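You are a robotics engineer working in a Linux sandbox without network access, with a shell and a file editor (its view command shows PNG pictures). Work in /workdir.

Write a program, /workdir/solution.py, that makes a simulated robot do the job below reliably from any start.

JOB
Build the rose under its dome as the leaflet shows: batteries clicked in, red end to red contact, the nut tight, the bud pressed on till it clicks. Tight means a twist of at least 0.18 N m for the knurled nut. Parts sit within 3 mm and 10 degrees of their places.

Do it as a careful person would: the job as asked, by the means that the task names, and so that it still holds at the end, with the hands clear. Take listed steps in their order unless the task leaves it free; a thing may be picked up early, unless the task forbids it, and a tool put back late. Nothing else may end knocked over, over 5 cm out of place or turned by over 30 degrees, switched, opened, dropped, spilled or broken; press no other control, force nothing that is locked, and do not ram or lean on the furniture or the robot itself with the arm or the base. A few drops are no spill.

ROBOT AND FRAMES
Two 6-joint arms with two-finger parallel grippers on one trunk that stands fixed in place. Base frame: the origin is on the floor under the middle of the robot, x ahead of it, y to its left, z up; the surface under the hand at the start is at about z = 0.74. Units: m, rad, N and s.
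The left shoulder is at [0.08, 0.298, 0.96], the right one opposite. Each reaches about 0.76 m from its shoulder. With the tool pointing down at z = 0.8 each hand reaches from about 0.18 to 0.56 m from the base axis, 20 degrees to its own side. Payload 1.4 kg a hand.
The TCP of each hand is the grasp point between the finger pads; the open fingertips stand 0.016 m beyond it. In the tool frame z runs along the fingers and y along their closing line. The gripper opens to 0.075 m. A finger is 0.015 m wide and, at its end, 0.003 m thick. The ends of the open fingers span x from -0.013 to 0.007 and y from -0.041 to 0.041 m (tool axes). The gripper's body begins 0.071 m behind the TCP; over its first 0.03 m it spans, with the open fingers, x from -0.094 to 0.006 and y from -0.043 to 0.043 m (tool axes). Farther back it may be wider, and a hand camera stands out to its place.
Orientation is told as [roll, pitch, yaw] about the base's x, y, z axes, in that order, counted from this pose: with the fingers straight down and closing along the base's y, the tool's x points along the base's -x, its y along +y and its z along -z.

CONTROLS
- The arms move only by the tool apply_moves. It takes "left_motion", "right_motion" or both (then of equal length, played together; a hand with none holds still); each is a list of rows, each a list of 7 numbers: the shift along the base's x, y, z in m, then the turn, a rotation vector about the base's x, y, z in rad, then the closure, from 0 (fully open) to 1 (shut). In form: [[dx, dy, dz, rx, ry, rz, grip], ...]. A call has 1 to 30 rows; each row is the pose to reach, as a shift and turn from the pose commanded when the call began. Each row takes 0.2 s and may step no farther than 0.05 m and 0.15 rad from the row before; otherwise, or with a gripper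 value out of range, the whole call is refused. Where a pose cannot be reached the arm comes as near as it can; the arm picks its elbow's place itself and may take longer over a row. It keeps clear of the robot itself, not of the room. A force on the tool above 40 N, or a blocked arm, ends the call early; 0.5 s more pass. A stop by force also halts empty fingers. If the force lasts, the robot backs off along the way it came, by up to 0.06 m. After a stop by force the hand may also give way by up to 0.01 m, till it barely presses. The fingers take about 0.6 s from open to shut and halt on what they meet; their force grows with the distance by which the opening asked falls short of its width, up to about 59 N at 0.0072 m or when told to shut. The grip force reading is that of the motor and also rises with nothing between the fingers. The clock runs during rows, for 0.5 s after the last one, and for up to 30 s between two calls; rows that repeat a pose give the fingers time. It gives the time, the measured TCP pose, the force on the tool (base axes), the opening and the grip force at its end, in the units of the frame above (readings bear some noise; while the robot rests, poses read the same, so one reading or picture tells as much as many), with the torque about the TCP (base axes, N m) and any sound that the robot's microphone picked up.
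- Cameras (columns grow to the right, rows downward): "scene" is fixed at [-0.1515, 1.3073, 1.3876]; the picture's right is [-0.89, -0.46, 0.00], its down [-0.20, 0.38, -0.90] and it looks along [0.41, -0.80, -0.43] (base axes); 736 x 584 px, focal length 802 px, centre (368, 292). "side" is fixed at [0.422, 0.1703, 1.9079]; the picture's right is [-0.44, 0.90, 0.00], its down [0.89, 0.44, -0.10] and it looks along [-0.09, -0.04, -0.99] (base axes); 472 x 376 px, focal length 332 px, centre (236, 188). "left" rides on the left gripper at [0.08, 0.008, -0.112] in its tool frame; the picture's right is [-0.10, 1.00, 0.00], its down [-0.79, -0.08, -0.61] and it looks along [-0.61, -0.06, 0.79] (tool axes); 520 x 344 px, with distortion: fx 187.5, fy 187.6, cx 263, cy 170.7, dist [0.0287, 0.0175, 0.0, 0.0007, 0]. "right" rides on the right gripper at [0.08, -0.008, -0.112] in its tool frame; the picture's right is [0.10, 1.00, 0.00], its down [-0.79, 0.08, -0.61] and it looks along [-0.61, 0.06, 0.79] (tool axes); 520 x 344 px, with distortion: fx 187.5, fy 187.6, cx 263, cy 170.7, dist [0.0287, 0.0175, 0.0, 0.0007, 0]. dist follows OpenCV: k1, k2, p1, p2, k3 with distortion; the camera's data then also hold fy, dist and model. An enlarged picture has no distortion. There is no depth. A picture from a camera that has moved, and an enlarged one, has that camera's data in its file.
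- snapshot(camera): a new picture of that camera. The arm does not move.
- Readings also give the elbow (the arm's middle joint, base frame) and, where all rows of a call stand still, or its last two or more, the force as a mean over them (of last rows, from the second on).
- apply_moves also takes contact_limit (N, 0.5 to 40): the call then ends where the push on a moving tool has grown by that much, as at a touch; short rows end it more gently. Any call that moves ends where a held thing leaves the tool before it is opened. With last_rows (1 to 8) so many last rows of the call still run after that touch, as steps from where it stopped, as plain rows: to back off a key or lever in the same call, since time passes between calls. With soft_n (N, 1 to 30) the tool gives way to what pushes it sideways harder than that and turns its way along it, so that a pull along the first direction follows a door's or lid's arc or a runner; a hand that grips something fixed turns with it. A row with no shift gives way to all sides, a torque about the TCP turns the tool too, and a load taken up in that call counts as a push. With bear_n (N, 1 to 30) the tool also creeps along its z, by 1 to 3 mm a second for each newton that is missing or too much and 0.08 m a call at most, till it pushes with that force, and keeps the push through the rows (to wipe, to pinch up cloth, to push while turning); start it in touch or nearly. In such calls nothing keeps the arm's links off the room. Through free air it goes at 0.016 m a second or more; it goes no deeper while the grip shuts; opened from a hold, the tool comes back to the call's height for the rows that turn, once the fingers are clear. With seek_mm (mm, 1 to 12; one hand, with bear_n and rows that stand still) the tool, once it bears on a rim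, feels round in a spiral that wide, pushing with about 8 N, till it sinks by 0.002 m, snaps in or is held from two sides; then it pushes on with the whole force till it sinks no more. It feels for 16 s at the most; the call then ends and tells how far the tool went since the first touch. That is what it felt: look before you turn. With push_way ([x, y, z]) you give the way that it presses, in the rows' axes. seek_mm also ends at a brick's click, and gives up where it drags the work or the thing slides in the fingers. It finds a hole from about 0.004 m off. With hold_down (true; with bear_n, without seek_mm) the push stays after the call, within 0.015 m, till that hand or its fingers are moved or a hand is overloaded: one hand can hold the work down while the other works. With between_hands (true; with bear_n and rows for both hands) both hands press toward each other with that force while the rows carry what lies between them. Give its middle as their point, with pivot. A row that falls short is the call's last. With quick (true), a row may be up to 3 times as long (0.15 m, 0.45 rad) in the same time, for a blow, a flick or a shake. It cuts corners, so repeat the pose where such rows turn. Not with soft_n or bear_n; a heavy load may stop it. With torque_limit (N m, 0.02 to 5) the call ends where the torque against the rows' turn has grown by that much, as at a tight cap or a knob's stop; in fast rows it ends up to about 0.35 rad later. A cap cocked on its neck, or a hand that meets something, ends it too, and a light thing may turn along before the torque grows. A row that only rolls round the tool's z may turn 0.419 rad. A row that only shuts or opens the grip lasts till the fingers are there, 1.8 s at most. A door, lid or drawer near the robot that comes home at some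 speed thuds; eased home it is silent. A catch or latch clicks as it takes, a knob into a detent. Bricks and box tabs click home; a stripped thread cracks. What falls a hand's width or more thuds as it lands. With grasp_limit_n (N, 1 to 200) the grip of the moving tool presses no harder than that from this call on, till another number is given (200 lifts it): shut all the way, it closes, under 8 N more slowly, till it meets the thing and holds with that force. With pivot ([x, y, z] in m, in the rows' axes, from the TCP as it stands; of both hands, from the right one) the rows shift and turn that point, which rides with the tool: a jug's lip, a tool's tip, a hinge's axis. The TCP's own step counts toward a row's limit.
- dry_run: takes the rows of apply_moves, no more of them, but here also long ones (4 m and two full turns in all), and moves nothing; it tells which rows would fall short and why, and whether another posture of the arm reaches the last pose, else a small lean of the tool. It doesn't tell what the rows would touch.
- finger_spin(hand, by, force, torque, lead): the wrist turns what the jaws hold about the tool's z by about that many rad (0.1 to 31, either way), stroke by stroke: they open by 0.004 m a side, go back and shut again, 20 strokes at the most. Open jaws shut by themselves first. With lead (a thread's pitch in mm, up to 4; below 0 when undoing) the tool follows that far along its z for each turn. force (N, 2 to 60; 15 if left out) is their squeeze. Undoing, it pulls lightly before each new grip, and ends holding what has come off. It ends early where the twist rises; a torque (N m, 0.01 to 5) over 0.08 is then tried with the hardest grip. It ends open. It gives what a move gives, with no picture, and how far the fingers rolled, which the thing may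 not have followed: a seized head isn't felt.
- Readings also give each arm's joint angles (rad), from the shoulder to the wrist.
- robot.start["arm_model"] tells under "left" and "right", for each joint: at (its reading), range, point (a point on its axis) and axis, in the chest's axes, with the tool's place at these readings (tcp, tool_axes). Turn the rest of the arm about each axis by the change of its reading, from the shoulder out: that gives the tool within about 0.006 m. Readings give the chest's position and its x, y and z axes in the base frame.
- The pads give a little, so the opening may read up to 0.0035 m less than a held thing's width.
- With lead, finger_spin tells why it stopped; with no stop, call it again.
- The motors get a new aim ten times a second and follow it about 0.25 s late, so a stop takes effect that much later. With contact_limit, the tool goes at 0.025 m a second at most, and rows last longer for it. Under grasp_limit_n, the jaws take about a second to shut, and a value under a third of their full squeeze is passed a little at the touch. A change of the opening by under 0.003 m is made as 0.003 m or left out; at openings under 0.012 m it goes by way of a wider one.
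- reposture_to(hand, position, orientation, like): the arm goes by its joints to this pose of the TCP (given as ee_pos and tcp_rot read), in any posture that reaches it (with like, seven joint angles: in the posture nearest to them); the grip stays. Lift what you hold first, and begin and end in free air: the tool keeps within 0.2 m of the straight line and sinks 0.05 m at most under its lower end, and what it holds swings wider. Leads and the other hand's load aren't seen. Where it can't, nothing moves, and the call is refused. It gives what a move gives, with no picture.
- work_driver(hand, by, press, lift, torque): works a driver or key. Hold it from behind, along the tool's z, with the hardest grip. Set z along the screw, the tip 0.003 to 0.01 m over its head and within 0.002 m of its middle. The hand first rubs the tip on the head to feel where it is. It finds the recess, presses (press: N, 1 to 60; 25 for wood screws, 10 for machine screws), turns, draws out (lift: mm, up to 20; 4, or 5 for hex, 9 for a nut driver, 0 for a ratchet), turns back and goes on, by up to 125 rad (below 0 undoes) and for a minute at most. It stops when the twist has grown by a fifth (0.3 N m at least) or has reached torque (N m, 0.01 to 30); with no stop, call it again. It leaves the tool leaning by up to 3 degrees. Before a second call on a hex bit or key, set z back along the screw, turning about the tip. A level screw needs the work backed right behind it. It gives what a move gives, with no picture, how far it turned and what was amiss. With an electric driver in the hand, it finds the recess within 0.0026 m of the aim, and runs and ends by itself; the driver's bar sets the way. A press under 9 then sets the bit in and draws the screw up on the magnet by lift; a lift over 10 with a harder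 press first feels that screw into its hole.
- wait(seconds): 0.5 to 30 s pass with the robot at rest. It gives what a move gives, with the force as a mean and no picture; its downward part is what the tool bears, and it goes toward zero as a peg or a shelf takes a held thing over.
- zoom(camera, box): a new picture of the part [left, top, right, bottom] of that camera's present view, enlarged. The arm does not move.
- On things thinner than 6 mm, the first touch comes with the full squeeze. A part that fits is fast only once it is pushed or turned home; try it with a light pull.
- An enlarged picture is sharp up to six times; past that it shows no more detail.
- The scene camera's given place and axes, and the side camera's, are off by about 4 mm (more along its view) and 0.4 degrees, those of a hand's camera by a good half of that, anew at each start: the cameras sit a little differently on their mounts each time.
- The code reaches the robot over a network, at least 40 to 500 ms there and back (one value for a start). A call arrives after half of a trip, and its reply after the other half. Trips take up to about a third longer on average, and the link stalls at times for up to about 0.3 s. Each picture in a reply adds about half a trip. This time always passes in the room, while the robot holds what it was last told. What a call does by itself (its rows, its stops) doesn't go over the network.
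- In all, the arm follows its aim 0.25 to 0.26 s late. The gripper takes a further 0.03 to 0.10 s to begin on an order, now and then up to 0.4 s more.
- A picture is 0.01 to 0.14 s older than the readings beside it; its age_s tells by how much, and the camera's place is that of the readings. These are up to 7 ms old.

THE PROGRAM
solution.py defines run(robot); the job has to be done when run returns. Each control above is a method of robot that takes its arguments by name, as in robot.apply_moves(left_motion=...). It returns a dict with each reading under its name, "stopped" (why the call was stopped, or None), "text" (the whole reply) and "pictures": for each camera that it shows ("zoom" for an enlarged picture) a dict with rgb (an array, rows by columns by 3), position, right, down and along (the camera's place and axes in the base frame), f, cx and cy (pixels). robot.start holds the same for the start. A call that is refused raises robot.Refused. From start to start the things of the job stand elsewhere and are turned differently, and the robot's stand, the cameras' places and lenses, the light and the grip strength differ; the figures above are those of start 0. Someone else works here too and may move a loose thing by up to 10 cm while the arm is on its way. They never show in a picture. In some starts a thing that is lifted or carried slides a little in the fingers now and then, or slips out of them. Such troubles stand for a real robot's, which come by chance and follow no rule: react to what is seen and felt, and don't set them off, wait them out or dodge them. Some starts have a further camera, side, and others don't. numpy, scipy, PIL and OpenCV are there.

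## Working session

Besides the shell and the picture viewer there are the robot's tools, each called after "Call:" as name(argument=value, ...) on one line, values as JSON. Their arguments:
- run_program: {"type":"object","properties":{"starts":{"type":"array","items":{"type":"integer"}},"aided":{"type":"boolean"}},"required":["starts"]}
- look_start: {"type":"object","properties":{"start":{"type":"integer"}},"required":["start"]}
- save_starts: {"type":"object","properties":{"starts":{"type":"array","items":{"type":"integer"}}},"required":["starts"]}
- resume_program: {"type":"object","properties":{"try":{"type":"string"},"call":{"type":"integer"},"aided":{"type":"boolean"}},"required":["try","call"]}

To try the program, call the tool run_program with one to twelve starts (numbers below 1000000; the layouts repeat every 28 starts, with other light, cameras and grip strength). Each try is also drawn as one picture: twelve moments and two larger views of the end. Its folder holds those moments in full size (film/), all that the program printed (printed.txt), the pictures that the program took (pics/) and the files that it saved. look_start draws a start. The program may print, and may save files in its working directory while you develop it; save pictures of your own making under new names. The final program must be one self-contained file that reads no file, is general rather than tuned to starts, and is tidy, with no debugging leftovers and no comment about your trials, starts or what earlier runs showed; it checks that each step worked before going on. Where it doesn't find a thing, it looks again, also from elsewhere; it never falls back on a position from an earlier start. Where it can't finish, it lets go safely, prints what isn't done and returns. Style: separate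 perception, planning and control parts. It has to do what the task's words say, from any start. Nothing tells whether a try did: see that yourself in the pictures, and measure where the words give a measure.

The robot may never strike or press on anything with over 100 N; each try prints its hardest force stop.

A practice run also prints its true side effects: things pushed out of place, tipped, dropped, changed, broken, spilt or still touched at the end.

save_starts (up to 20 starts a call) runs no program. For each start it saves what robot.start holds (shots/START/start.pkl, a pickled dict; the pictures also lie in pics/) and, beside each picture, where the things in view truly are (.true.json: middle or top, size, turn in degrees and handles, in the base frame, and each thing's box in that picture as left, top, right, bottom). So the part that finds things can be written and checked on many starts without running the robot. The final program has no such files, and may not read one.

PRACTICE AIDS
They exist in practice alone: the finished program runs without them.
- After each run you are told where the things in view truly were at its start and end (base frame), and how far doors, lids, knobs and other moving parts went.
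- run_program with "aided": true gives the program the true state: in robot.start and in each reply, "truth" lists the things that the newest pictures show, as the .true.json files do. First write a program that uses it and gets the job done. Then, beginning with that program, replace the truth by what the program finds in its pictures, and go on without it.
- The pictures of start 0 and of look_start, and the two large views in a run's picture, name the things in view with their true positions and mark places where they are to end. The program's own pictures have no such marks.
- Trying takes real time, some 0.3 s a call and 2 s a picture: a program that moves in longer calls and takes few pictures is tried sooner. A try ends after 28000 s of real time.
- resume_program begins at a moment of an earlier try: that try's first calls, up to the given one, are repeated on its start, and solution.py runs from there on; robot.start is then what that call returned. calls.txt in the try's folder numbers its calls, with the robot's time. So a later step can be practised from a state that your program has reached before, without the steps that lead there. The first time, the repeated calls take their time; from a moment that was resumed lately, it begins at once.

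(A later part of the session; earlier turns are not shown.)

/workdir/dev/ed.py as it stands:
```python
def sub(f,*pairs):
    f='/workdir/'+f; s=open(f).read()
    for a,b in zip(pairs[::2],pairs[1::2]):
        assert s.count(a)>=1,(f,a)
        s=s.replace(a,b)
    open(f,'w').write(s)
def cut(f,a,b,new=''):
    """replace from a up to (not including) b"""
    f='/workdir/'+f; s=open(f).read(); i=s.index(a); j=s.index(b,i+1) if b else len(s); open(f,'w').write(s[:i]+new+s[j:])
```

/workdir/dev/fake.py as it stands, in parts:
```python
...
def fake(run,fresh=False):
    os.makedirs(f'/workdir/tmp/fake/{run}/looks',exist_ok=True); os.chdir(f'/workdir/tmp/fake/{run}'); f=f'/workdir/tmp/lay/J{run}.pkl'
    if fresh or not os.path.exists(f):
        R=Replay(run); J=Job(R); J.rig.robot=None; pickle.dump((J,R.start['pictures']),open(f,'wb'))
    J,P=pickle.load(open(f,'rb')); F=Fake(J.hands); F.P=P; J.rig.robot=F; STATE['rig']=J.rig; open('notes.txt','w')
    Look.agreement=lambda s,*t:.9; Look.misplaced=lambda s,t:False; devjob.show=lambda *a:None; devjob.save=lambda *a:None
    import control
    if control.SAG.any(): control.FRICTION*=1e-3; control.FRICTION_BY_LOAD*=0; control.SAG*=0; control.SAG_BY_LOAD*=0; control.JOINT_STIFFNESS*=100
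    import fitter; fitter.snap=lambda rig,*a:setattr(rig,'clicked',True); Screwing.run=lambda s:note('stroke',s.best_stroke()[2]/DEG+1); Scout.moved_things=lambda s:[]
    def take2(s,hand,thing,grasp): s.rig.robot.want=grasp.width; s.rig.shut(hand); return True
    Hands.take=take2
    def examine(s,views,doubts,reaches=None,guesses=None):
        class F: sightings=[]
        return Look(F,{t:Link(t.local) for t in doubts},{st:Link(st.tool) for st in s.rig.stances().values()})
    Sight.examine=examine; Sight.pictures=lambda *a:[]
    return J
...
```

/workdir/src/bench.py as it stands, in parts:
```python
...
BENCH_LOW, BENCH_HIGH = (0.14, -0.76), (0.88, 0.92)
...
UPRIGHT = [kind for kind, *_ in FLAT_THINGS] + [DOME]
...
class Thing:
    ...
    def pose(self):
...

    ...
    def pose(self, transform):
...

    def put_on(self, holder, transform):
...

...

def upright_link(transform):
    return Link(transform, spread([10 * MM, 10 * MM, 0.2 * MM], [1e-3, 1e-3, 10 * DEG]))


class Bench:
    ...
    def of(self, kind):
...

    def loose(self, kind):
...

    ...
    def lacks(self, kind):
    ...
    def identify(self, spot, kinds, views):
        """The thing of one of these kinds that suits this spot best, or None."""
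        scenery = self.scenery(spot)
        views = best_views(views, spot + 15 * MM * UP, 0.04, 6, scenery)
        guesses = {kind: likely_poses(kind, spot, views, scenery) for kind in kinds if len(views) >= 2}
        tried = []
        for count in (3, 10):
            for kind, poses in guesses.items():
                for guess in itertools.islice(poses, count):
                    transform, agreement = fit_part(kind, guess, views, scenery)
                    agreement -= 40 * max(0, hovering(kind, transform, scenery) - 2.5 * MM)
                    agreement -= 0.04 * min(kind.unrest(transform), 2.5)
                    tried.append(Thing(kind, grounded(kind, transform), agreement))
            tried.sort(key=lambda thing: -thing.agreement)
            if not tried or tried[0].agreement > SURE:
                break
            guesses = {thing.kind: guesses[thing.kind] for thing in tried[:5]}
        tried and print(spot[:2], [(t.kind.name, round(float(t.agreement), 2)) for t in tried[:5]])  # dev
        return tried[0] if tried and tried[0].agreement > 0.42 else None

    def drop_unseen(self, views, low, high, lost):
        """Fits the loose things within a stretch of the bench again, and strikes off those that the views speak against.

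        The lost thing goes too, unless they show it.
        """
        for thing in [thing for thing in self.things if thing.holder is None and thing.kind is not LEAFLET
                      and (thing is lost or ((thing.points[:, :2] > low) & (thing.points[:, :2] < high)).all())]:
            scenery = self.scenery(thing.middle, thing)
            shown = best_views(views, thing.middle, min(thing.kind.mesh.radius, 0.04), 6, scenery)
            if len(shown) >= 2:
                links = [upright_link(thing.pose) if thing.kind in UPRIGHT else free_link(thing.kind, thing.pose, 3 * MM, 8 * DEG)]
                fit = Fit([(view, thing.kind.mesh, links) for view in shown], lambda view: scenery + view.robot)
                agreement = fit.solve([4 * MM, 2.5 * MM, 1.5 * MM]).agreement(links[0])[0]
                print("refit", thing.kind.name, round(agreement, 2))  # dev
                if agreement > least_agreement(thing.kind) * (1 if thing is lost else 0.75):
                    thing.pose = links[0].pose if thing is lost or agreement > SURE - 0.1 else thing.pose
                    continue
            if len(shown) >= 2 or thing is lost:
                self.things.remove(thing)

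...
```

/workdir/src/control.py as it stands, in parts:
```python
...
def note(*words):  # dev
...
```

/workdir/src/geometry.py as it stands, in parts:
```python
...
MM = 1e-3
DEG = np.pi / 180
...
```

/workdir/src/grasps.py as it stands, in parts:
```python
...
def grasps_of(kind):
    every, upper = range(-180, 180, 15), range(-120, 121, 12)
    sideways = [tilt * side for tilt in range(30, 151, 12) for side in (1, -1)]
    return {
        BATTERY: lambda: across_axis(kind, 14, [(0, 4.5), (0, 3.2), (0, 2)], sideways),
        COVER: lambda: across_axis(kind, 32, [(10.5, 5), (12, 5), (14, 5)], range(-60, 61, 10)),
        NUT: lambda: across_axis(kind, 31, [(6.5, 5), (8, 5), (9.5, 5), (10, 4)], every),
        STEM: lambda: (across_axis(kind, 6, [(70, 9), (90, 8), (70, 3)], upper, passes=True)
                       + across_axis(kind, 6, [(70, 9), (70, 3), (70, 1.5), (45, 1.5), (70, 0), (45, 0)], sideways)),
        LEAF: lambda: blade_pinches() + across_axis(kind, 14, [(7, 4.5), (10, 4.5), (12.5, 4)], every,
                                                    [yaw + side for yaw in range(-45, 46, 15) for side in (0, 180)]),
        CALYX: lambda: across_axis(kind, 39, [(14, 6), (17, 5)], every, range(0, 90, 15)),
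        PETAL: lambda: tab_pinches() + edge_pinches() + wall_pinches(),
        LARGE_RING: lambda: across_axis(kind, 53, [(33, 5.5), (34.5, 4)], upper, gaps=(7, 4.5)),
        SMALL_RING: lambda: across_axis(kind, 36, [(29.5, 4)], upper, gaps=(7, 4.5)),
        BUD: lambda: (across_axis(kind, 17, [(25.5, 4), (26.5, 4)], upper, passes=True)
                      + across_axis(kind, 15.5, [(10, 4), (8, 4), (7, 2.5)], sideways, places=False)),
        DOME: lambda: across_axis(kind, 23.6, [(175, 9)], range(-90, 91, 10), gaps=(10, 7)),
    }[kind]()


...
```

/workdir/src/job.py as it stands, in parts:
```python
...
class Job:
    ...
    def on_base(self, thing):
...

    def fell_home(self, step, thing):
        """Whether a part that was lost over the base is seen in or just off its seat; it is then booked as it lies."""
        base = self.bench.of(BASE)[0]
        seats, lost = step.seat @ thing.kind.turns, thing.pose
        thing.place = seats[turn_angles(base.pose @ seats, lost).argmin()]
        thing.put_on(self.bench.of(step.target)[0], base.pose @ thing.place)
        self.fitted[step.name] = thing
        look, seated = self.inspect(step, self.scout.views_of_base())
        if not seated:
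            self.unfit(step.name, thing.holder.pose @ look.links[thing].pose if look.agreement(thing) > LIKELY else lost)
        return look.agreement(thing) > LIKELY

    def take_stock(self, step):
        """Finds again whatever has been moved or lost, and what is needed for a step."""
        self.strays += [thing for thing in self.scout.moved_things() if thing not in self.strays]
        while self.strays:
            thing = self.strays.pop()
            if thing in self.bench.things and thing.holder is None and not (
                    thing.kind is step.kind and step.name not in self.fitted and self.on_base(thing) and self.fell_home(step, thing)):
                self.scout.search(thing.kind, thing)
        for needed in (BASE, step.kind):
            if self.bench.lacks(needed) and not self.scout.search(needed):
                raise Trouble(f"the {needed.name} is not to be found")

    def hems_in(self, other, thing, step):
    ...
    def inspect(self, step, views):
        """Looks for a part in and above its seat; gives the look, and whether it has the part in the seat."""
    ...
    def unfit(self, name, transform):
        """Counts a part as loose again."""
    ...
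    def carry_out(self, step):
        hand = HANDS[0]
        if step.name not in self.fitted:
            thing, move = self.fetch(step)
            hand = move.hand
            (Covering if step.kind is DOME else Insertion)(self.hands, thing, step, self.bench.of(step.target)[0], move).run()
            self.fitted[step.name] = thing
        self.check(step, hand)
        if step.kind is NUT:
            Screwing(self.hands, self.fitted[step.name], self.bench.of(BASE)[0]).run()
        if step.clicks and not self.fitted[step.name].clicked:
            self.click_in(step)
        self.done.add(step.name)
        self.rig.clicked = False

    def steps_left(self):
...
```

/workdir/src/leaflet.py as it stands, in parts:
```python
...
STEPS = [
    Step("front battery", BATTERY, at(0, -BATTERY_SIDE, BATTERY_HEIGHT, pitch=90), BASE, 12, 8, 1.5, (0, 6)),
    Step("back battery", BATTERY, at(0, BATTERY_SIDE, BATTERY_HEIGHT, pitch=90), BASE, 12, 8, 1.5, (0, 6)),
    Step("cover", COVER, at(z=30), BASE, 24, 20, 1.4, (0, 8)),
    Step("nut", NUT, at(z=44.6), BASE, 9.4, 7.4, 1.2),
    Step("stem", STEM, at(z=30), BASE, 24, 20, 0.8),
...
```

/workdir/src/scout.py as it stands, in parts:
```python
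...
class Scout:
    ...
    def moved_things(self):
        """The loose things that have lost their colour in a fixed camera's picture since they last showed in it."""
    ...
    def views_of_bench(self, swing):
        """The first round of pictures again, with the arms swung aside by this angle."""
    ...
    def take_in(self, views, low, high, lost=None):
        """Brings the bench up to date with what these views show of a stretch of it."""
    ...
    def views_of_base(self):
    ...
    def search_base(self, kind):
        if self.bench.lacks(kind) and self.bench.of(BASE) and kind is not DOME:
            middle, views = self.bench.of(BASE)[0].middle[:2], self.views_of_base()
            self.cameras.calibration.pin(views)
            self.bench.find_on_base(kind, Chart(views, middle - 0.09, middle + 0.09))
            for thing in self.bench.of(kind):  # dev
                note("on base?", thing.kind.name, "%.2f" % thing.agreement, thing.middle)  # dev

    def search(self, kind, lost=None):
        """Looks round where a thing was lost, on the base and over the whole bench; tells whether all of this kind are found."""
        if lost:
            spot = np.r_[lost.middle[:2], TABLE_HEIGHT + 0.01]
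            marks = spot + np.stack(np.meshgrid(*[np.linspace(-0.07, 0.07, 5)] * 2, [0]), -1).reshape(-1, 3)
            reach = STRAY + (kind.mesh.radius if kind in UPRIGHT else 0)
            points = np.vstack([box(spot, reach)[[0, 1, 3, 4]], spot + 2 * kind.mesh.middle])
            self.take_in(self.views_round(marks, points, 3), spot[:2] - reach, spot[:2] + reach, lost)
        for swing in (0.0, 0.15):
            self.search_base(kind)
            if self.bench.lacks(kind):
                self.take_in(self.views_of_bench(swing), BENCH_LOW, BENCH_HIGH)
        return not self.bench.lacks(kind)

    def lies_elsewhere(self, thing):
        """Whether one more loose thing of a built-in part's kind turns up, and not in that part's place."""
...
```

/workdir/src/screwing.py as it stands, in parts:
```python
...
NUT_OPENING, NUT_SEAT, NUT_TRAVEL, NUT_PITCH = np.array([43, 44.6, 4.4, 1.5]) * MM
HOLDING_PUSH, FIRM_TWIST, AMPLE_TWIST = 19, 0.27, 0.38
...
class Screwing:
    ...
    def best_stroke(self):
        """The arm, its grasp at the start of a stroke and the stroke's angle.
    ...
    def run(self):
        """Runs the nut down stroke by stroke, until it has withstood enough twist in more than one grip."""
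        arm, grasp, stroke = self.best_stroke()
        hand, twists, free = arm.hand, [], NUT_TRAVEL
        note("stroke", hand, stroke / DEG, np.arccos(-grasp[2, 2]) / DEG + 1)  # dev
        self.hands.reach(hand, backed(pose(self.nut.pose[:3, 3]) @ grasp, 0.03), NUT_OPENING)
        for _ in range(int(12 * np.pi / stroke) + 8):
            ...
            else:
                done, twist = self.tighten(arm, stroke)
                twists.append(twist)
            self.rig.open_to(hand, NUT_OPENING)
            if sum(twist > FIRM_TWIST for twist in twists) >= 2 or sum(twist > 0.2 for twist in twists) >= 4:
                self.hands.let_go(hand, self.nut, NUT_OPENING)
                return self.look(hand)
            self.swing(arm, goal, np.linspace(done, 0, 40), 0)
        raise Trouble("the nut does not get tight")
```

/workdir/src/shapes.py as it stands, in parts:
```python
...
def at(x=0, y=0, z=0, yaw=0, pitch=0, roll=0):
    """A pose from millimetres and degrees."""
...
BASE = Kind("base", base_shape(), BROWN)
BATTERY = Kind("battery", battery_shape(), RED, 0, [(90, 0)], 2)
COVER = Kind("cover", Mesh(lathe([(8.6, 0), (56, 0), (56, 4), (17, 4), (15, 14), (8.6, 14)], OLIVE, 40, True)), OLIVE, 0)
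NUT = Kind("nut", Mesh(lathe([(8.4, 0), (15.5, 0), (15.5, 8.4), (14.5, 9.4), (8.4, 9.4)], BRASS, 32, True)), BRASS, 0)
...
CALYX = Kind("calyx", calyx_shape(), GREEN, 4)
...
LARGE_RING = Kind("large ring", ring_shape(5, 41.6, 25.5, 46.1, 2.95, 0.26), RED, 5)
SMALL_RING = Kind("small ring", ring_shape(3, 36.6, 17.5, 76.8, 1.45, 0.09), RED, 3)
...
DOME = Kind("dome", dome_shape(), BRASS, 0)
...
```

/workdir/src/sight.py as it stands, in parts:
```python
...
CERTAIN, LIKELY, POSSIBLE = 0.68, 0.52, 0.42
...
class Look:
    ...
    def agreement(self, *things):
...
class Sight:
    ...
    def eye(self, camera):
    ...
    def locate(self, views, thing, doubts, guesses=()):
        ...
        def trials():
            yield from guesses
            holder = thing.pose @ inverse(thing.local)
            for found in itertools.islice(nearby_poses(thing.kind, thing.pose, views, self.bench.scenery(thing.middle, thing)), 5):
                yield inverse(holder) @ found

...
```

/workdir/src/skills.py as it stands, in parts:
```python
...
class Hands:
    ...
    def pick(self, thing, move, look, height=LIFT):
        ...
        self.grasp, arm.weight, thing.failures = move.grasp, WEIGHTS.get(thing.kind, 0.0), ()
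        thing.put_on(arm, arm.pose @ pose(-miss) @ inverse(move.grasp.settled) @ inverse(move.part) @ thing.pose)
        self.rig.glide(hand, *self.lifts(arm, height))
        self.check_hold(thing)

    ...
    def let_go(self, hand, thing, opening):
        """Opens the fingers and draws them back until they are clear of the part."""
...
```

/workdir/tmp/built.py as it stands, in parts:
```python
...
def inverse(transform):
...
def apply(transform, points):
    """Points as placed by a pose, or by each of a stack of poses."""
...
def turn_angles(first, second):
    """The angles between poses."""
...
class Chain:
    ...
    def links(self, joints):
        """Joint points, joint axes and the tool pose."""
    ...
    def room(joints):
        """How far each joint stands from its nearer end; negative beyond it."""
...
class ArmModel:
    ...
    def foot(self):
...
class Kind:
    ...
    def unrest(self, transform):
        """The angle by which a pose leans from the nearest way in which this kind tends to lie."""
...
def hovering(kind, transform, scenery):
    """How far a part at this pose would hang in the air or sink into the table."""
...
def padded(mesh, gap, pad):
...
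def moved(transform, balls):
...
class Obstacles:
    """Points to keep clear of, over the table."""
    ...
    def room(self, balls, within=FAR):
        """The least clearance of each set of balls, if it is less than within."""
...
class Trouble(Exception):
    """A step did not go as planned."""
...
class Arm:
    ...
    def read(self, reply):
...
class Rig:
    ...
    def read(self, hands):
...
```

View /workdir/tmp/a.jpg

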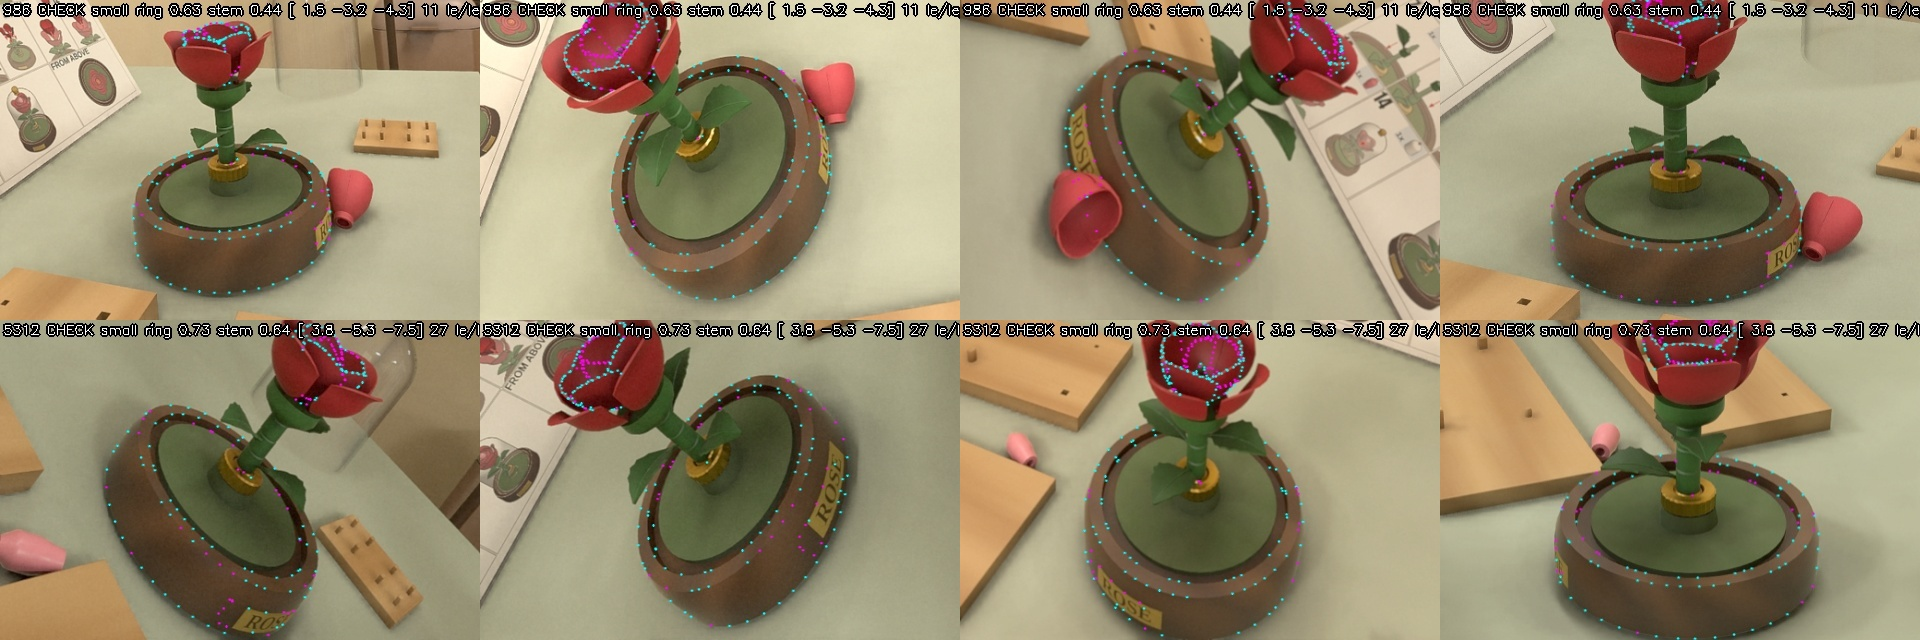

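```bash
cd /workdir; grep -n "def hovering" -A14 src/spotting.py; grep -n "def grounded" -A10 src/spotting.py; cat src/fitter.py; awk '/DROP calyx/{f=1} f{print; n++} n>45{exit}' runs/039_start50/notes.txt | grep -v "\[(" | cut -c1-150
```

```text
159:def hovering(kind, transform, scenery):
160-    """How far a part at this pose would hang in the air or sink into the table."""
161-    points = apply(transform, kind.mesh.scatter(4 * MM)[0])
162-    ground = surroundings(scenery, points.mean(0), kind.mesh.radius + 0.02)
163-    gap = np.linalg.norm(points[:, None] - ground, axis=2).min(initial=1) - 1.5 * MM
164-    lowest = points[:, 2].min() - TABLE_HEIGHT
165-    return max(min(lowest, gap), -lowest)
166-
167-
168-def grounded(kind, transform):
169-    """The pose raised out of the table if it sinks in."""
170-    return shifted(transform, UP * max(0, TABLE_HEIGHT - apply(transform, kind.mesh.points)[:, 2].min()))
171-
172-
173-def silhouette_gains(kind, lying, centre, shifts, views, scenery):
168:def grounded(kind, transform):
169-    """The pose raised out of the table if it sinks in."""
170-    return shifted(transform, UP * max(0, TABLE_HEIGHT - apply(transform, kind.mesh.points)[:, 2].min()))
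171-
172-
173-def silhouette_gains(kind, lying, centre, shifts, views, scenery):
174-    """How well the views' colours bear out each attitude with its middle at each shift from the centre."""
175-    mesh = kind.mesh
176-    cell = max(1.4 * MM, mesh.radius / 16)
177-    points, faces = mesh.scatter(cell * 0.9)
178-    colours, channels = np.unique(mesh.colours[faces], return_inverse=True)
from contextlib import suppress
import numpy as np
from scipy.special import expit
from geometry import *
from shapes import *
from control import *
from planner import *
from sight import *
from skills import *

# ----------------------------------------------------------------------------
# Putting a held part in its seat.
# ----------------------------------------------------------------------------
SNAP_FORCES = (16, 21)


class Groping:
    """Where a hole may lie against where it was seen, given the places at which the part did not go in."""

    SPOTS = np.stack(np.meshgrid(*[np.linspace(-4, 4, 25)] * 2, [0]), -1).reshape(-1, 3) * MM

    def __init__(self, play):
        self.finds = lambda offsets: expit((play - np.linalg.norm(offsets, axis=-1)) / (0.25 * MM))
        self.chances = (1 + (self.SPOTS ** 2).sum(1) / (1.5 * MM) ** 2) ** -2.5

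    def failed(self, offset):
        self.chances *= 1 - 0.85 * self.finds(self.SPOTS - offset * (1, 1, 0))

    def best(self):
        return self.SPOTS[(self.finds(self.SPOTS[:, None] - self.SPOTS) @ self.chances).argmax()]


def snap(rig, hand, goal, most_give):
    """Presses down at the goal until a click is heard, harder if need be and if the arm is stiff enough."""
    arm = rig.arms[hand]
    for force in SNAP_FORCES:
        if not rig.clicked and arm.model.give(arm.joints, force * UP) < most_give:
            with suppress(Trouble):
                pressed = rig.press(hand, goal(), -force * UP)
                note("snap", force, pressed[:3, 3], rig.clicked, arm.model.give(arm.joints, force * UP))  # dev


def press_home(hands, thing, move):
    """Presses a part that lies on its seat home."""
    rig, sight, hand, arm, planned = hands.rig, hands.sight, move.hand, hands.arms[move.hand], thing.top
    opening = move.grasp.width and move.opening
    hands.reach(hand, arm.eased(shifted(move.tool, 0.025 * UP)), opening)
    hands.watch(hand, marks_on(thing))
    views = sight.pictures(hand, marks_on(thing), box(thing.top, thing.kind.mesh.radius + 0.015), 2)
    look = sight.anchor(views, {**neighbour_doubts(hands.bench, thing.holder, thing.middle), thing: loose(thing.kind, MM, 2 * DEG)})
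    note("before press", look, thing)  # dev
    if look.agreement(thing) < POSSIBLE:
        raise Trouble(f"the {thing.kind.name} is not seen on its seat")
    goal = look.adopt().correction(arm) @ shifted(move.tool, thing.top - planned)
    rig.glide(hand, shifted(goal, 7 * MM * UP))
    rig.trim(hand, shifted(goal, 7 * MM * UP), FINGERTIP * UP, 1.2 * MM)
    rig.glide(hand, shifted(goal, -MM * UP))
    note("on top", difference(arm.pose, goal))  # dev
    if opening:
        rig.shut(hand)
        note("shut", arm.width, difference(arm.pose, goal))  # dev
    snap(rig, hand, lambda: shifted(goal, min(0, arm.pose[2, 3] - goal[2, 3]) * UP), 1.6 * MOST_GIVE)
    thing.clicked = rig.clicked
    if thing.clicked:
        thing.local = inverse(thing.holder.place) @ thing.place
    hands.let_go(hand, thing, opening)


class Insertion:
    """One try at seating the part that a hand holds; offsets count from the seat, in the axes of what takes it."""

    def __init__(self, hands, thing, step, target, move):
        self.hands, self.rig, self.sight = hands, hands.rig, hands.sight
        self.thing, self.step, self.target, self.move = thing, step, target, move
        self.arm, self.hand = thing.holder, move.hand
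        self.base = hands.bench.of(BASE)[0]
        self.seat = inverse(self.base.pose @ target.place) @ move.part
        self.socket, self.aside = target.pose, np.zeros(3)
        points = apply(move.part, thing.kind.mesh.points)
        self.foot = apply(inverse(move.part), points[points[:, 2] < points[:, 2].min() + MM].mean(0))

    @property
    def tip(self):
        return apply(self.thing.local, self.foot)

    @property
    def offset(self):
        """Where the part's foot is against its seat."""
        return apply(inverse(self.socket) @ self.arm.pose, self.tip) - apply(self.seat, self.foot)

    def at_height(self, height):
        """The tool's pose with the part's foot so high over the seat; the part stays upright though its socket leans."""
        part = self.socket @ shifted(self.seat, self.aside + height * UP)
        foot = pose(apply(part, self.foot))
        upright = foot @ pose(matrix=rotation(np.cross(self.socket[:3, 2], UP))) @ inverse(foot) @ part
        return self.arm.eased(upright @ inverse(self.thing.local), self.tip)

    def pictures(self, seat):
        marks = marks_on(self.thing, 0.025)
        return self.sight.pictures(self.hand, marks, np.vstack([box(marks.mean(0), 0.03), marks, box(seat, 0.01)]), 2)

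    def aim(self):
        """Looks at the part over its seat."""
        seat = apply(self.target.pose @ self.seat, self.foot)
        doubts = {**neighbour_doubts(self.hands.bench, self.target, seat), self.thing: loose(self.thing.kind, 1.5 * MM, 3 * DEG)}
        look = self.sight.locate(self.pictures(seat), self.thing, doubts, swung(self.thing))
        note("aim", look, self.thing, self.target, "all %.2f" % look.agreement(*list(doubts)[:-1]))  # dev
        if look.agreement(self.thing) < POSSIBLE:
            raise Trouble(f"the {self.thing.kind.name} is not seen in the fingers")
        if look.misplaced(self.thing):
            raise Missing(self.base)
        look.adopt()
        self.socket = look.correction(self.arm) @ self.target.pose

    def hover(self):
        over = self.step.sighting
        self.rig.glide(self.hand, self.at_height(over))
        self.hands.watch(self.hand, marks_on(self.thing, 0.025))
        for _ in range(3):
            self.aim()
            note("hover", self.offset)  # dev
            if np.linalg.norm(self.offset[:2]) < 3 * MM and turn_angles(self.arm.pose, self.at_height(over)) < 4 * DEG:
                return
            self.rig.glide(self.hand, self.at_height(over))

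    def enter(self):
        """Lowers the part until it is in the mouth."""
        step, groping = self.step, Groping(self.step.play)
        for attempt in range(10):
            self.aside = groping.best()
            over = self.at_height(step.mouth + 3 * MM)
            self.rig.glide(self.hand, over)
            self.rig.trim(self.hand, over, self.tip, max(0.8 * step.play, MM))
            start = self.offset
            self.rig.glide(self.hand, self.at_height(step.inside - 4 * MM), speed=0.06)
            note("lowered", self.aside, start, self.offset, step.mouth)  # dev
            if self.offset[2] > step.inside:
                self.rig.press(self.hand, self.arm.pose, -5 * UP)
                note("pushed", self.offset, self.rig.clicked)  # dev
            if self.offset[2] < step.inside:
                self.aside = self.offset * (1, 1, 0)
                return
            groping.failed((start + self.aside) / 2)
            self.rig.glide(self.hand, self.at_height(step.sighting))
            self.aim()
        raise Trouble(f"the {step.name} does not go in")

    def lower(self):
        self.rig.glide(self.hand, self.at_height(self.move.release - 2 * MM), speed=0.15)
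        note("down", self.offset, self.move.release)  # dev
        if self.offset[2] > self.move.release + 2.5 * MM:
            self.rig.press(self.hand, self.arm.pose, -5 * UP)
            note("pushed", self.offset)  # dev

    def release(self):
        """Lets the part go; it stays as high as it is if its step has leeway for that."""
        self.thing.place, self.thing.clicked = self.target.place @ self.seat, self.step.clicks and self.rig.clicked
        height = 0 if self.thing.clicked else np.clip(self.offset[2], 0, self.step.leeway)
        self.thing.put_on(self.target, self.target.pose @ shifted(self.seat, height * UP))
        self.hands.let_go(self.hand, self.thing, self.move.opening)

    def run(self):
        self.hands.reach(self.hand, self.at_height(self.step.entry))
        self.rig.clicked = False
        try:
            self.hover()
            self.enter()
            if self.step.clicks and self.move.release < 3 * MM:
                snap(self.rig, self.hand, lambda: self.at_height(self.offset[2]), MOST_GIVE)
            elif self.thing.kind is not NUT:
                self.lower()
        except Trouble:
            self.rig.glide(self.hand, self.at_height(self.step.entry))
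            raise
        self.release()


class Covering(Insertion):
    """The dome hangs far below the fingers, must pass the rose, and is not centred by its groove."""

    def pictures(self, seat):
        marks = marks_on(self.thing)
        return self.sight.pictures(self.hand, marks, np.vstack([marks, box(seat, 0.08)[[0, 1, 3, 4]]]), 3)

    def steer(self, height):
        """Moves the dome to a height and makes up for its miss in the moves to come; tells how far aside it is."""
        self.rig.glide(self.hand, self.at_height(height), speed=0.15)
        miss = self.offset - height * UP
        note("steer", height, self.aside, miss)  # dev
        self.aside -= 0.6 * np.clip(miss, -4 * MM, 4 * MM)
        return np.linalg.norm(miss[:2])

    def hover(self):
        self.hands.post(OTHER[self.hand], marks_on(self.base) + 0.06 * UP, [self.sight.eye("scene")])
        self.aim()
        for height in (self.step.entry - 8 * MM, 0.11, 0.07, 0.025):
            for _ in range(3):
                if self.steer(height) < 4.5 * MM:
                    break
        self.aim()

    def let_down(self, within):
        """Lets the dome down in short stages; tells whether it is then seen to hang so near the middle of its groove."""
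        height, last = 15 * MM, 2 * MM
        for _ in range(10):
            aside = self.steer(height)
            if height < self.step.mouth and self.offset[2] > height + 2.8 * MM:
                return False
            if height == last and aside < within:
                self.aim()
                note("hangs", self.offset)  # dev
                if np.linalg.norm(self.offset[:2]) < within + 0.2 * MM and self.offset[2] < self.step.inside:
                    return True
            elif aside < 2.4 * MM:
                height = max(last, height - 5.5 * MM)
        return False

    def enter(self):
        aside = self.aside
        for within in np.linspace(1.2, 2, 5) * MM:
            self.aside = aside.copy()
            if self.let_down(within):
                return
            self.rig.glide(self.hand, self.at_height(15 * MM), speed=0.15)
            self.aim()
        raise Trouble("the dome does not go into its groove")

    def lower(self):
        pass
[4818] DROP calyx [ 421.3 -205.5 956.8] None
[4818] TROUBLE dropped
[4819] TROUBLE the calyx is not where it was
[4837] raw [-10. -8.8 -12. ]
[4837] CHECK calyx 0.20 d[-0.6 -2.2 -1.3 15deg] stem 0.90 d[-0.4 0.1 -0.2 3deg] [-10. -8.8 -12. ] 56 le/le/le/ri/ri/ri/sc/si
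[4853] refit base 0.51
[4853] found calyx 0.65 [449.4 -91.8 751.2] 18.0
[4853] PLAN calyx right 0.2 18.0 w 39.0 None
[4856] before pick calyx 0.50 d[-0.9 -0.2 -0.9 5deg] ri/sc
[4857] at grasp [0.6 0.8 0.9] elbow 1.90
[4858] shut 37.5 49.8
[4861] hold calyx 0.58 d[2.4 -0.4 -1.0 3deg] ri/sc
[4861] seat 0.0 2.3 0.0
[4867] aim calyx 0.63 d[0.3 0.1 -0.4 2deg] stem 0.84 d[-0.0 -0.1 -0.4 1deg] all 0.80 ri/sc/si
[4867] hover [ 0.5 -0.3 54.8]
[4872] lowered [0. 0. 0.] [-0.5 -0.2 47.7] [ 2.3 2.1 39.9] 46.0
[4874] pushed [ 2.2 1.1 40. ] False
[4878] aim calyx 0.61 d[-0.1 -0.1 0.2 2deg] stem 0.88 d[-0.6 0.4 -0.2 1deg] all 0.81 ri/sc/si
[4881] lowered [0.3 0. 0. ] [ 1.1 -0.1 49.9] [ 1.5 0.3 40.5] 46.0
[4883] pushed [-0.6 1. 40.2] False
[4887] aim calyx 0.59 d[0.0 0.0 0.0 1deg] stem 0.86 d[0.3 -0.5 -0.1 1deg] all 0.81 ri/sc/si
[4890] lowered [-0.7 0.7 0. ] [-1. 0.6 49.3] [ 1.6 1.6 40.8] 46.0
[4892] pushed [ 1.3 0.2 40.5] False
[4896] aim calyx 0.60 d[0.0 -0.0 0.0 3deg] stem 0.83 d[-0.0 0.0 -0.2 0deg] all 0.81 ri/sc/si
[4898] lowered [ 0. -1.7 0. ] [-0.4 -1.3 49.1] [ 3.2 0.7 40.6] 46.0
[4900] pushed [ 3.7 -0.9 40.5] False
[4904] aim calyx 0.61 d[0.0 0.0 -0.1 2deg] stem 0.88 d[0.9 0.9 -0.1 1deg] all 0.80 ri/sc/si
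[4907] lowered [1. 1.3 0. ] [ 1.9 1.9 49.2] [ 3.3 5. 46.6] 46.0
[4909] pushed [ 1.4 4.1 46.7] False
[4913] aim calyx 0.62 d[0.0 -0.0 -0.0 2deg] stem 0.87 d[-0.7 -0.8 0.0 1deg] all 0.81 ri/sc/si
[4915] lowered [ 1.7 -1. 0. ] [ 1.8 -1. 48.6] [ 2.8 1.9 45.6] 46.0
[4917] pushed [ 0.7 0.8 45.4] False
[4921] aim calyx 0.62 d[0.0 -0.0 0.0 2deg] stem 0.87 d[0.5 0.3 0.0 1deg] all 0.81 ri/sc/si
[4923] lowered [-2. -0.3 0. ] [-1.5 -1. 49.6] [ 2.4 3.2 45.8] 46.0
[4925] pushed [ 1.7 2.2 45.7] False
[4929] aim calyx 0.61 d[-0.1 -0.0 0.1 3deg] stem 0.85 d[0.2 -0.0 -0.0 0deg] all 0.81 ri/sc/si
[4932] lowered [-0.7 2. 0. ] [-0.4 1.5 48.7] [ 0.5 5.2 46. ] 46.0
[4934] pushed [-0.9 4. 45.8] False
[4938] aim calyx 0.63 d[0.0 0.1 0.0 9deg] stem 0.87 d[0.0 -0.2 0.0 1deg] all 0.82 ri/sc/si
[4941] lowered [ 0. -2.7 0. ] [-0.1 -3.2 50.3] [ 4. 0.4 45.8] 46.0
[4943] pushed [ 2.7 -1.1 46.5] False
[4947] aim calyx 0.65 d[0.0 -0.0 0.0 5deg] stem 0.83 d[-0.1 0.8 0.0 1deg] all 0.81 ri/sc/si
[4950] lowered [-2.3 1.3 0. ] [-2.1 1.9 49.7] [ 0.3 4.6 46.2] 46.0
[4952] pushed [-0.3 2.3 46.3] False
```

```bash
cd /workdir; export OMP_NUM_THREADS=1
python3 - <<'E'
import sys; sys.path.insert(0,'dev')
from ed import *
sub('src/sight.py','''            yield from guesses
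''','''            yield from guesses
            yield from (thing.local @ at(yaw=yaw) for yaw in (30, -30) if thing.kind is CALYX)
''')
sub('src/bench.py','''                    agreement -= 40 * max(0, hovering(kind, transform, scenery) - 2.5 * MM)
                    agreement -= 0.04 * min(kind.unrest(transform), 2.5)
''','''                    agreement -= unlikeliness(kind, transform, scenery)
''','''                print("refit", thing.kind.name, round(agreement, 2))  # dev
''','''                agreement -= 0 if thing.kind in UPRIGHT else unlikeliness(thing.kind, links[0].pose, scenery)
                print("refit", thing.kind.name, round(agreement, 2))  # dev
''','''def upright_link(''','''def unlikeliness(kind, transform, scenery):
    """How much it counts against a pose of a part that it hangs in the air or leans."""
    return 40 * max(0, hovering(kind, transform, scenery) - 2.5 * MM) + 0.04 * min(kind.unrest(transform), 2.5)


def upright_link(''')
sub('src/scout.py','''    def search(self, kind, lost=None):
        """Looks round where a thing was lost, on the base and over the whole bench; tells whether all of this kind are found."""
''','''    def search(self, kind, lost=None, in_seat=bool):
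        """Looks round where a thing was lost, over the whole bench, in its seat and on the base; tells whether none is lacking.

        The bench goes first, since a part is easily mistaken among the rose's own.
        """
''','''            self.search_base(kind)
            if self.bench.lacks(kind):
                self.take_in(self.views_of_bench(swing), BENCH_LOW, BENCH_HIGH)
''','''            if self.bench.lacks(kind):
                self.take_in(self.views_of_bench(swing), BENCH_LOW, BENCH_HIGH)
            if self.bench.lacks(kind) and not in_seat():
                self.search_base(kind)
''','''        if self.bench.lacks(kind) and self.bench.of(BASE) and kind is not DOME:
''','''        if self.bench.of(BASE) and kind is not DOME:
''')
cut('src/job.py','    def fell_home(self','        for needed in','''    def fell_home(self, step, thing):
        """Whether a part that was lost over the base is seen in or just off its seat; it is then booked as it lies."""
        if thing.kind is not step.kind or step.name in self.fitted or not self.bench.of(BASE) or not self.on_base(thing):
            return False
        base, lost = self.bench.of(BASE)[0], thing.pose
        seats, views = step.seat @ thing.kind.turns, self.scout.views_of_base()
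        thing.place = seats[turn_angles(base.pose @ seats, lost).argmin()]
        thing.put_on(self.bench.of(step.target)[0], base.pose @ thing.place)
        self.fitted[step.name] = thing
        look, seated = self.inspect(step, views)
        seen = look.agreement(thing) > LIKELY
        if not seated:
            self.unfit(step.name, thing.holder.pose @ look.links[thing].pose if seen else lost)
        self.bench.things += [thing] * seen
        return seen

    def take_stock(self, step):
        """Finds again whatever has been moved or lost, and what is needed for a step."""
        self.strays += [thing for thing in self.scout.moved_things() if thing not in self.strays]
        while self.strays:
            thing = self.strays.pop()
            if thing in self.bench.things and thing.holder is None:
                self.scout.search(thing.kind, thing, lambda: self.fell_home(step, thing))
''')
sub('src/job.py','''        if step.kind is NUT:
            Screwing(self.hands, self.fitted[step.name], self.bench.of(BASE)[0]).run()
''','''        if step.kind is NUT and not Screwing(self.hands, self.fitted[step.name], self.bench.of(BASE)[0]).run():
            self.unfit(step.name, self.fitted[step.name].pose @ pose(2 * NUT.mesh.middle) @ at(pitch=180))
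            raise Trouble("it finds no thread, so it is taken to lie upside down")
''')
sub('src/screwing.py','''        """Runs the nut down stroke by stroke, until it has withstood enough twist in more than one grip."""
''','''        """Runs the nut down stroke by stroke, until it has withstood enough twist in more than one grip.

        Tells whether it has; if not, it spins freely at the post's foot.
        """
''','''        hand, twists, free = arm.hand, [], NUT_TRAVEL
''','''        hand, twists, free, spun_in_vain = arm.hand, [], NUT_TRAVEL, 0.0
''','''                twists.append(twist)
''','''                twists.append(twist)
                spun_in_vain += done * (twist < FIRM_TWIST and self.nut.local[2, 3] < NUT_SEAT + 0.8 * MM)
''','''            if sum(twist > FIRM_TWIST for twist in twists) >= 2 or sum(twist > 0.2 for twist in twists) >= 4:
                self.hands.let_go(hand, self.nut, NUT_OPENING)
                return self.look(hand)
''','''            tight = sum(twist > FIRM_TWIST for twist in twists) >= 2 or sum(twist > 0.2 for twist in twists) >= 4
            if tight or spun_in_vain > 3 * np.pi:
                self.hands.let_go(hand, self.nut, NUT_OPENING)
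                self.look(hand)
                return tight
''')
sub('dev/fake.py',"Screwing.run=lambda s:note('stroke',s.best_stroke()[2]/DEG+1)","Screwing.run=lambda s:note('stroke',s.best_stroke()[2]/DEG+1) or True")
E
cat > dev/t2.py <<'E'
from fake import *
# a flipped nut on the post; a small ring on its side by the base
for run in sys.argv[1:]:
    t=time.time(); J=fake(run); n=[0]
    def once(s): n[0]+=1; return n[0]>1
    Screwing.run=once; job.TRIES=3
    J.done|={s.name for s in STEPS if s.kind not in (BATTERY,COVER,NUT)}
    J.run(); print(run,'%.0fs'%(time.time()-t)); L=open('notes.txt').read().split('TROUBLE',1)[1].split('\n'); print([l[:60] for l in L if any(k in l for k in('PLAN','turn','stage','seat','TROU','handover'))])
E
cd dev; (timeout 500 python3 t2.py 011_start0 012_start3 026_start9 & timeout 500 python3 t2.py 011_start1 025_start5 029_start23; wait)
python3 - <<'E'
import re
for r in (50,):
    T=[float(m) for m in re.findall(r'turned \d+ twist (-?[\d.]+)',open(f'/workdir/runs/039_start{r}/notes.txt').read())]
    import numpy as np; print(len(T),np.percentile(T,[5,50,95,99,100]))
E
```

```text
nut: it finds no thread, so it is taken to lie upside down
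The rose stands under its dome.
011_start0 9s
['[42] PLAN nut left 7.3 1.0 w 31.0 None', '[47] turn over', '[49] before handover nut 0.90 d[0.0 0.0 0.0 0deg]', '[53] seat 0.2 31.0 0.0']
nut: it finds no thread, so it is taken to lie upside down
The rose stands under its dome.
012_start3 7s
['[43] PLAN nut right 7.6 31.0 w 31.0 None', '[51] PLAN nut right 11.0 1.0 w 31.0 None', '[59] PLAN nut left 15.0 1.2 w 31.0 None', '[64] turn over', '[66] before handover nut 0.90 d[0.0 0.0 0.0 0deg]', '[70] seat 0.4 46.0 0.0']
nut: it finds no thread, so it is taken to lie upside down
nut: no hand can seat the nut
nut: no hand can seat the nut
Not done: nut
026_start9 9s
['[50] PLAN nut right 7.3 1.0 w 31.0 None', '[58] PLAN nut right 11.0 1.0 w 31.0 None', '[66] PLAN nut right 15.0 1.0 w 31.0 None', '[73] PLAN nut right 19.0 1.0 w 31.0 None', '[80] PLAN nut right 23.0 1.1 w 31.0 None', '[87] PLAN nut right 27.0 1.0 w 31.0 None', '[94] PLAN nut right 31.0 1.0 w 31.0 None', '[101] TROUBLE no hand can seat the nut', '[101] PLAN nut right 35.0 1.0 w 31.0 None', '[108] PLAN nut right 39.0 1.1 w 31.0 None', '[115] PLAN nut right 43.0 1.0 w 31.0 None', '[122] PLAN nut right 47.0 1.0 w 31.0 None', '[129] PLAN nut right 51.0 1.0 w 31.0 None', '[136] PLAN nut right 55.0 1.1 w 31.0 None', '[143] PLAN nut right 59.0 1.0 w 31.0 None', '[150] TROUBLE no hand can seat the nut']
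nut: it finds no thread, so it is taken to lie upside down
nut: no hand can seat the nut
nut: no hand can seat the nut
Not done: nut
011_start1 15s
['[47] PLAN nut right 7.3 1.0 w 31.0 None', '[55] PLAN nut right 11.0 1.0 w 31.0 None', '[64] PLAN nut right 15.0 1.1 w 31.0 None', '[72] PLAN nut right 19.0 1.1 w 31.0 None', '[80] PLAN nut right 23.0 1.1 w 31.0 None', '[88] PLAN nut right 27.0 1.1 w 31.0 None', '[96] PLAN nut right 31.0 1.1 w 31.0 None', '[104] TROUBLE no hand can seat the nut', '[104] PLAN nut right 35.0 1.1 w 31.0 None', '[112] PLAN nut right 39.0 1.0 w 31.0 None', '[120] PLAN nut right 43.0 1.1 w 31.0 None', '[128] PLAN nut right 47.0 1.1 w 31.0 None', '[136] PLAN nut right 51.0 1.0 w 31.0 None', '[144] PLAN nut right 55.0 1.1 w 31.0 None', '[152] PLAN nut right 59.0 1.1 w 31.0 None', '[160] TROUBLE no hand can seat the nut']
nut: it finds no thread, so it is taken to lie upside down
The rose stands under its dome.
025_start5 9s
['[45] PLAN nut right 7.3 1.0 w 31.0 None', '[53] PLAN nut right 11.0 1.1 w 31.0 None', '[61] PLAN nut right 15.0 1.1 w 31.0 None', '[69] PLAN nut right 19.0 1.1 w 31.0 None', '[73] turn over', '[75] before handover nut 0.90 d[0.0 0.0 0.0 0deg]', '[79] seat 0.2 46.0 0.0']
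nut: it finds no thread, so it is taken to lie upside down
The rose stands under its dome.
029_start23 10s
['[60] PLAN nut left 7.4 16.0 w 31.0 None', '[69] PLAN nut left 11.0 1.0 w 31.0 None', '[73] turn over', '[75] before handover nut 0.90 d[0.0 0.0 0.0 0deg]', '[79] seat 0.2 46.0 0.0']
3345 [0.03 0.07 0.12 0.15 0.23]
```

```bash
cd /workdir; export OMP_NUM_THREADS=1
python3 - <<'E'
import sys; sys.path.insert(0,'dev')
from ed import *
sub('src/skills.py','''        thing.put_on(arm, arm.pose @ pose(-miss) @ inverse(move.grasp.settled) @ inverse(move.part) @ thing.pose)
''','''        spin = inverse(move.part) @ thing.pose if thing.kind.symmetry else np.eye(4)
        thing.put_on(arm, arm.pose @ pose(-miss) @ inverse(move.grasp.settled) @ spin)
''')
sub('src/grasps.py',"[(6.5, 5), (8, 5), (9.5, 5), (10, 4)], every),","[(6.5, 5), (8, 5), (9.5, 5), (10, 4)], every, (0, 90)),")
E
cd dev; (timeout 500 python3 t2.py 011_start0 012_start3 026_start9 & timeout 500 python3 t2.py 011_start1 025_start5 029_start23; wait) | grep -v "stands\|no thread" | cut -c1-300
cat > t3.py <<'E'
from fake import *
# parts on their sides next to the base, or on it
rng=np.random.default_rng(0)
for run in sys.argv[1:]:
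  out=[]
  for kind,pitch in ((SMALL_RING,70),(LARGE_RING,62),(SMALL_RING,180),(LARGE_RING,180),(CALYX,180),(CALYX,55)):
    for rep in range(2):
        J=fake(run); job.TRIES=3; base=J.bench.of(BASE)[0]
        for s in STEPS:
            if s.kind is kind: break
            t=J.bench.loose(s.kind)[0]; t.place=s.seat; t.put_on(J.bench.of(s.target)[0],base.pose@s.seat); J.fitted[s.name]=t
        J.done|={s.name for s in STEPS if s.kind is not kind}; t=J.bench.of(kind)[0]
        for _ in range(200):
            a=rng.uniform(0,6.28); P=at(yaw=rng.uniform(0,360),pitch=pitch)@pose(-kind.mesh.middle); P[2,3]-=apply(P,kind.mesh.points)[:,2].min()
            t.pose=pose(base.pose[:3,3]+(0.08+kind.mesh.radius*rng.uniform(.6,1.5))*np.array([np.cos(a),np.sin(a),0]))@P
            if Obstacles.of([o.shape for o in J.bench.things if o is not t]).room(moved(t.pose,padded(kind.mesh,3*MM,0)),.01)>1*MM: break
        import io,contextlib; f=io.StringIO()
        with contextlib.redirect_stdout(f): J.run()
        N=open('notes.txt').read(); out.append(f"{kind.name[:5]}{pitch}:{'ok' if not J.steps_left() else 'FAIL'}({N.count('PLAN')}p{N.count('before handover')}h)")
  print(run,*out,flush=True)
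E
(timeout 280 python3 t3.py 011_start0 026_start9 & timeout 280 python3 t3.py 011_start1 029_start23; wait)
```

```text
011_start0 11s
['[44] PLAN nut left 7.3 1.0 w 31.0 None', '[49] turn over', '[51] before handover nut 0.90 d[0.0 0.0 0.0 0deg]', '[55] seat 0.2 31.0 0.0']
012_start3 7s
['[43] PLAN nut right 7.6 31.0 w 31.0 None', '[47] turn over', '[49] before handover nut 0.90 d[0.0 0.0 0.0 0deg]', '[53] seat 0.3 46.0 0.0']
026_start9 8s
['[50] PLAN nut right 7.3 1.0 w 31.0 None', '[58] PLAN nut right 11.0 1.0 w 31.0 None', '[66] PLAN nut left 15.0 1.0 w 31.0 None', '[71] turn over', '[74] before handover nut 0.90 d[0.0 0.0 0.0 0deg]', '[78] seat 0.1 31.0 0.0']
011_start1 12s
['[47] PLAN nut right 7.3 1.0 w 31.0 None', '[51] turn over', '[54] before handover nut 0.90 d[0.0 0.0 0.0 0deg]', '[58] seat 0.6 61.0 0.0']
025_start5 9s
['[45] PLAN nut right 7.3 1.0 w 31.0 None', '[49] turn over', '[51] before handover nut 0.90 d[0.0 0.0 0.0 0deg]', '[55] seat 0.2 46.0 0.0']
029_start23 11s
['[64] PLAN nut left 7.4 16.0 w 31.0 None', '[69] turn over', '[71] before handover nut 0.90 d[0.0 0.0 0.0 0deg]', '[75] seat 0.1 31.0 0.0']
011_start0 small70:ok(1p0h) small70:ok(1p0h) large62:ok(1p0h) large62:ok(1p0h) small180:ok(1p1h) small180:ok(1p1h) large180:ok(2p1h) large180:ok(1p1h) calyx180:ok(1p1h) calyx180:ok(1p1h) calyx55:ok(1p0h) calyx55:ok(1p0h)
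011_start1 small70:FAIL(0p0h) small70:ok(1p0h) large62:ok(2p0h) large62:ok(2p0h) small180:ok(4p1h) small180:ok(1p1h) large180:ok(1p1h) large180:ok(2p1h) calyx180:ok(1p1h) calyx180:ok(1p1h) calyx55:ok(2p0h) calyx55:ok(1p0h)
029_start23 small70:ok(3p0h) small70:ok(2p0h) large62:ok(1p0h) large62:ok(1p0h) small180:ok(1p1h) small180:ok(1p1h) large180:ok(1p1h) large180:ok(1p1h) calyx180:ok(1p1h) calyx180:ok(1p1h) calyx55:ok(2p0h) calyx55:ok(1p0h)
```

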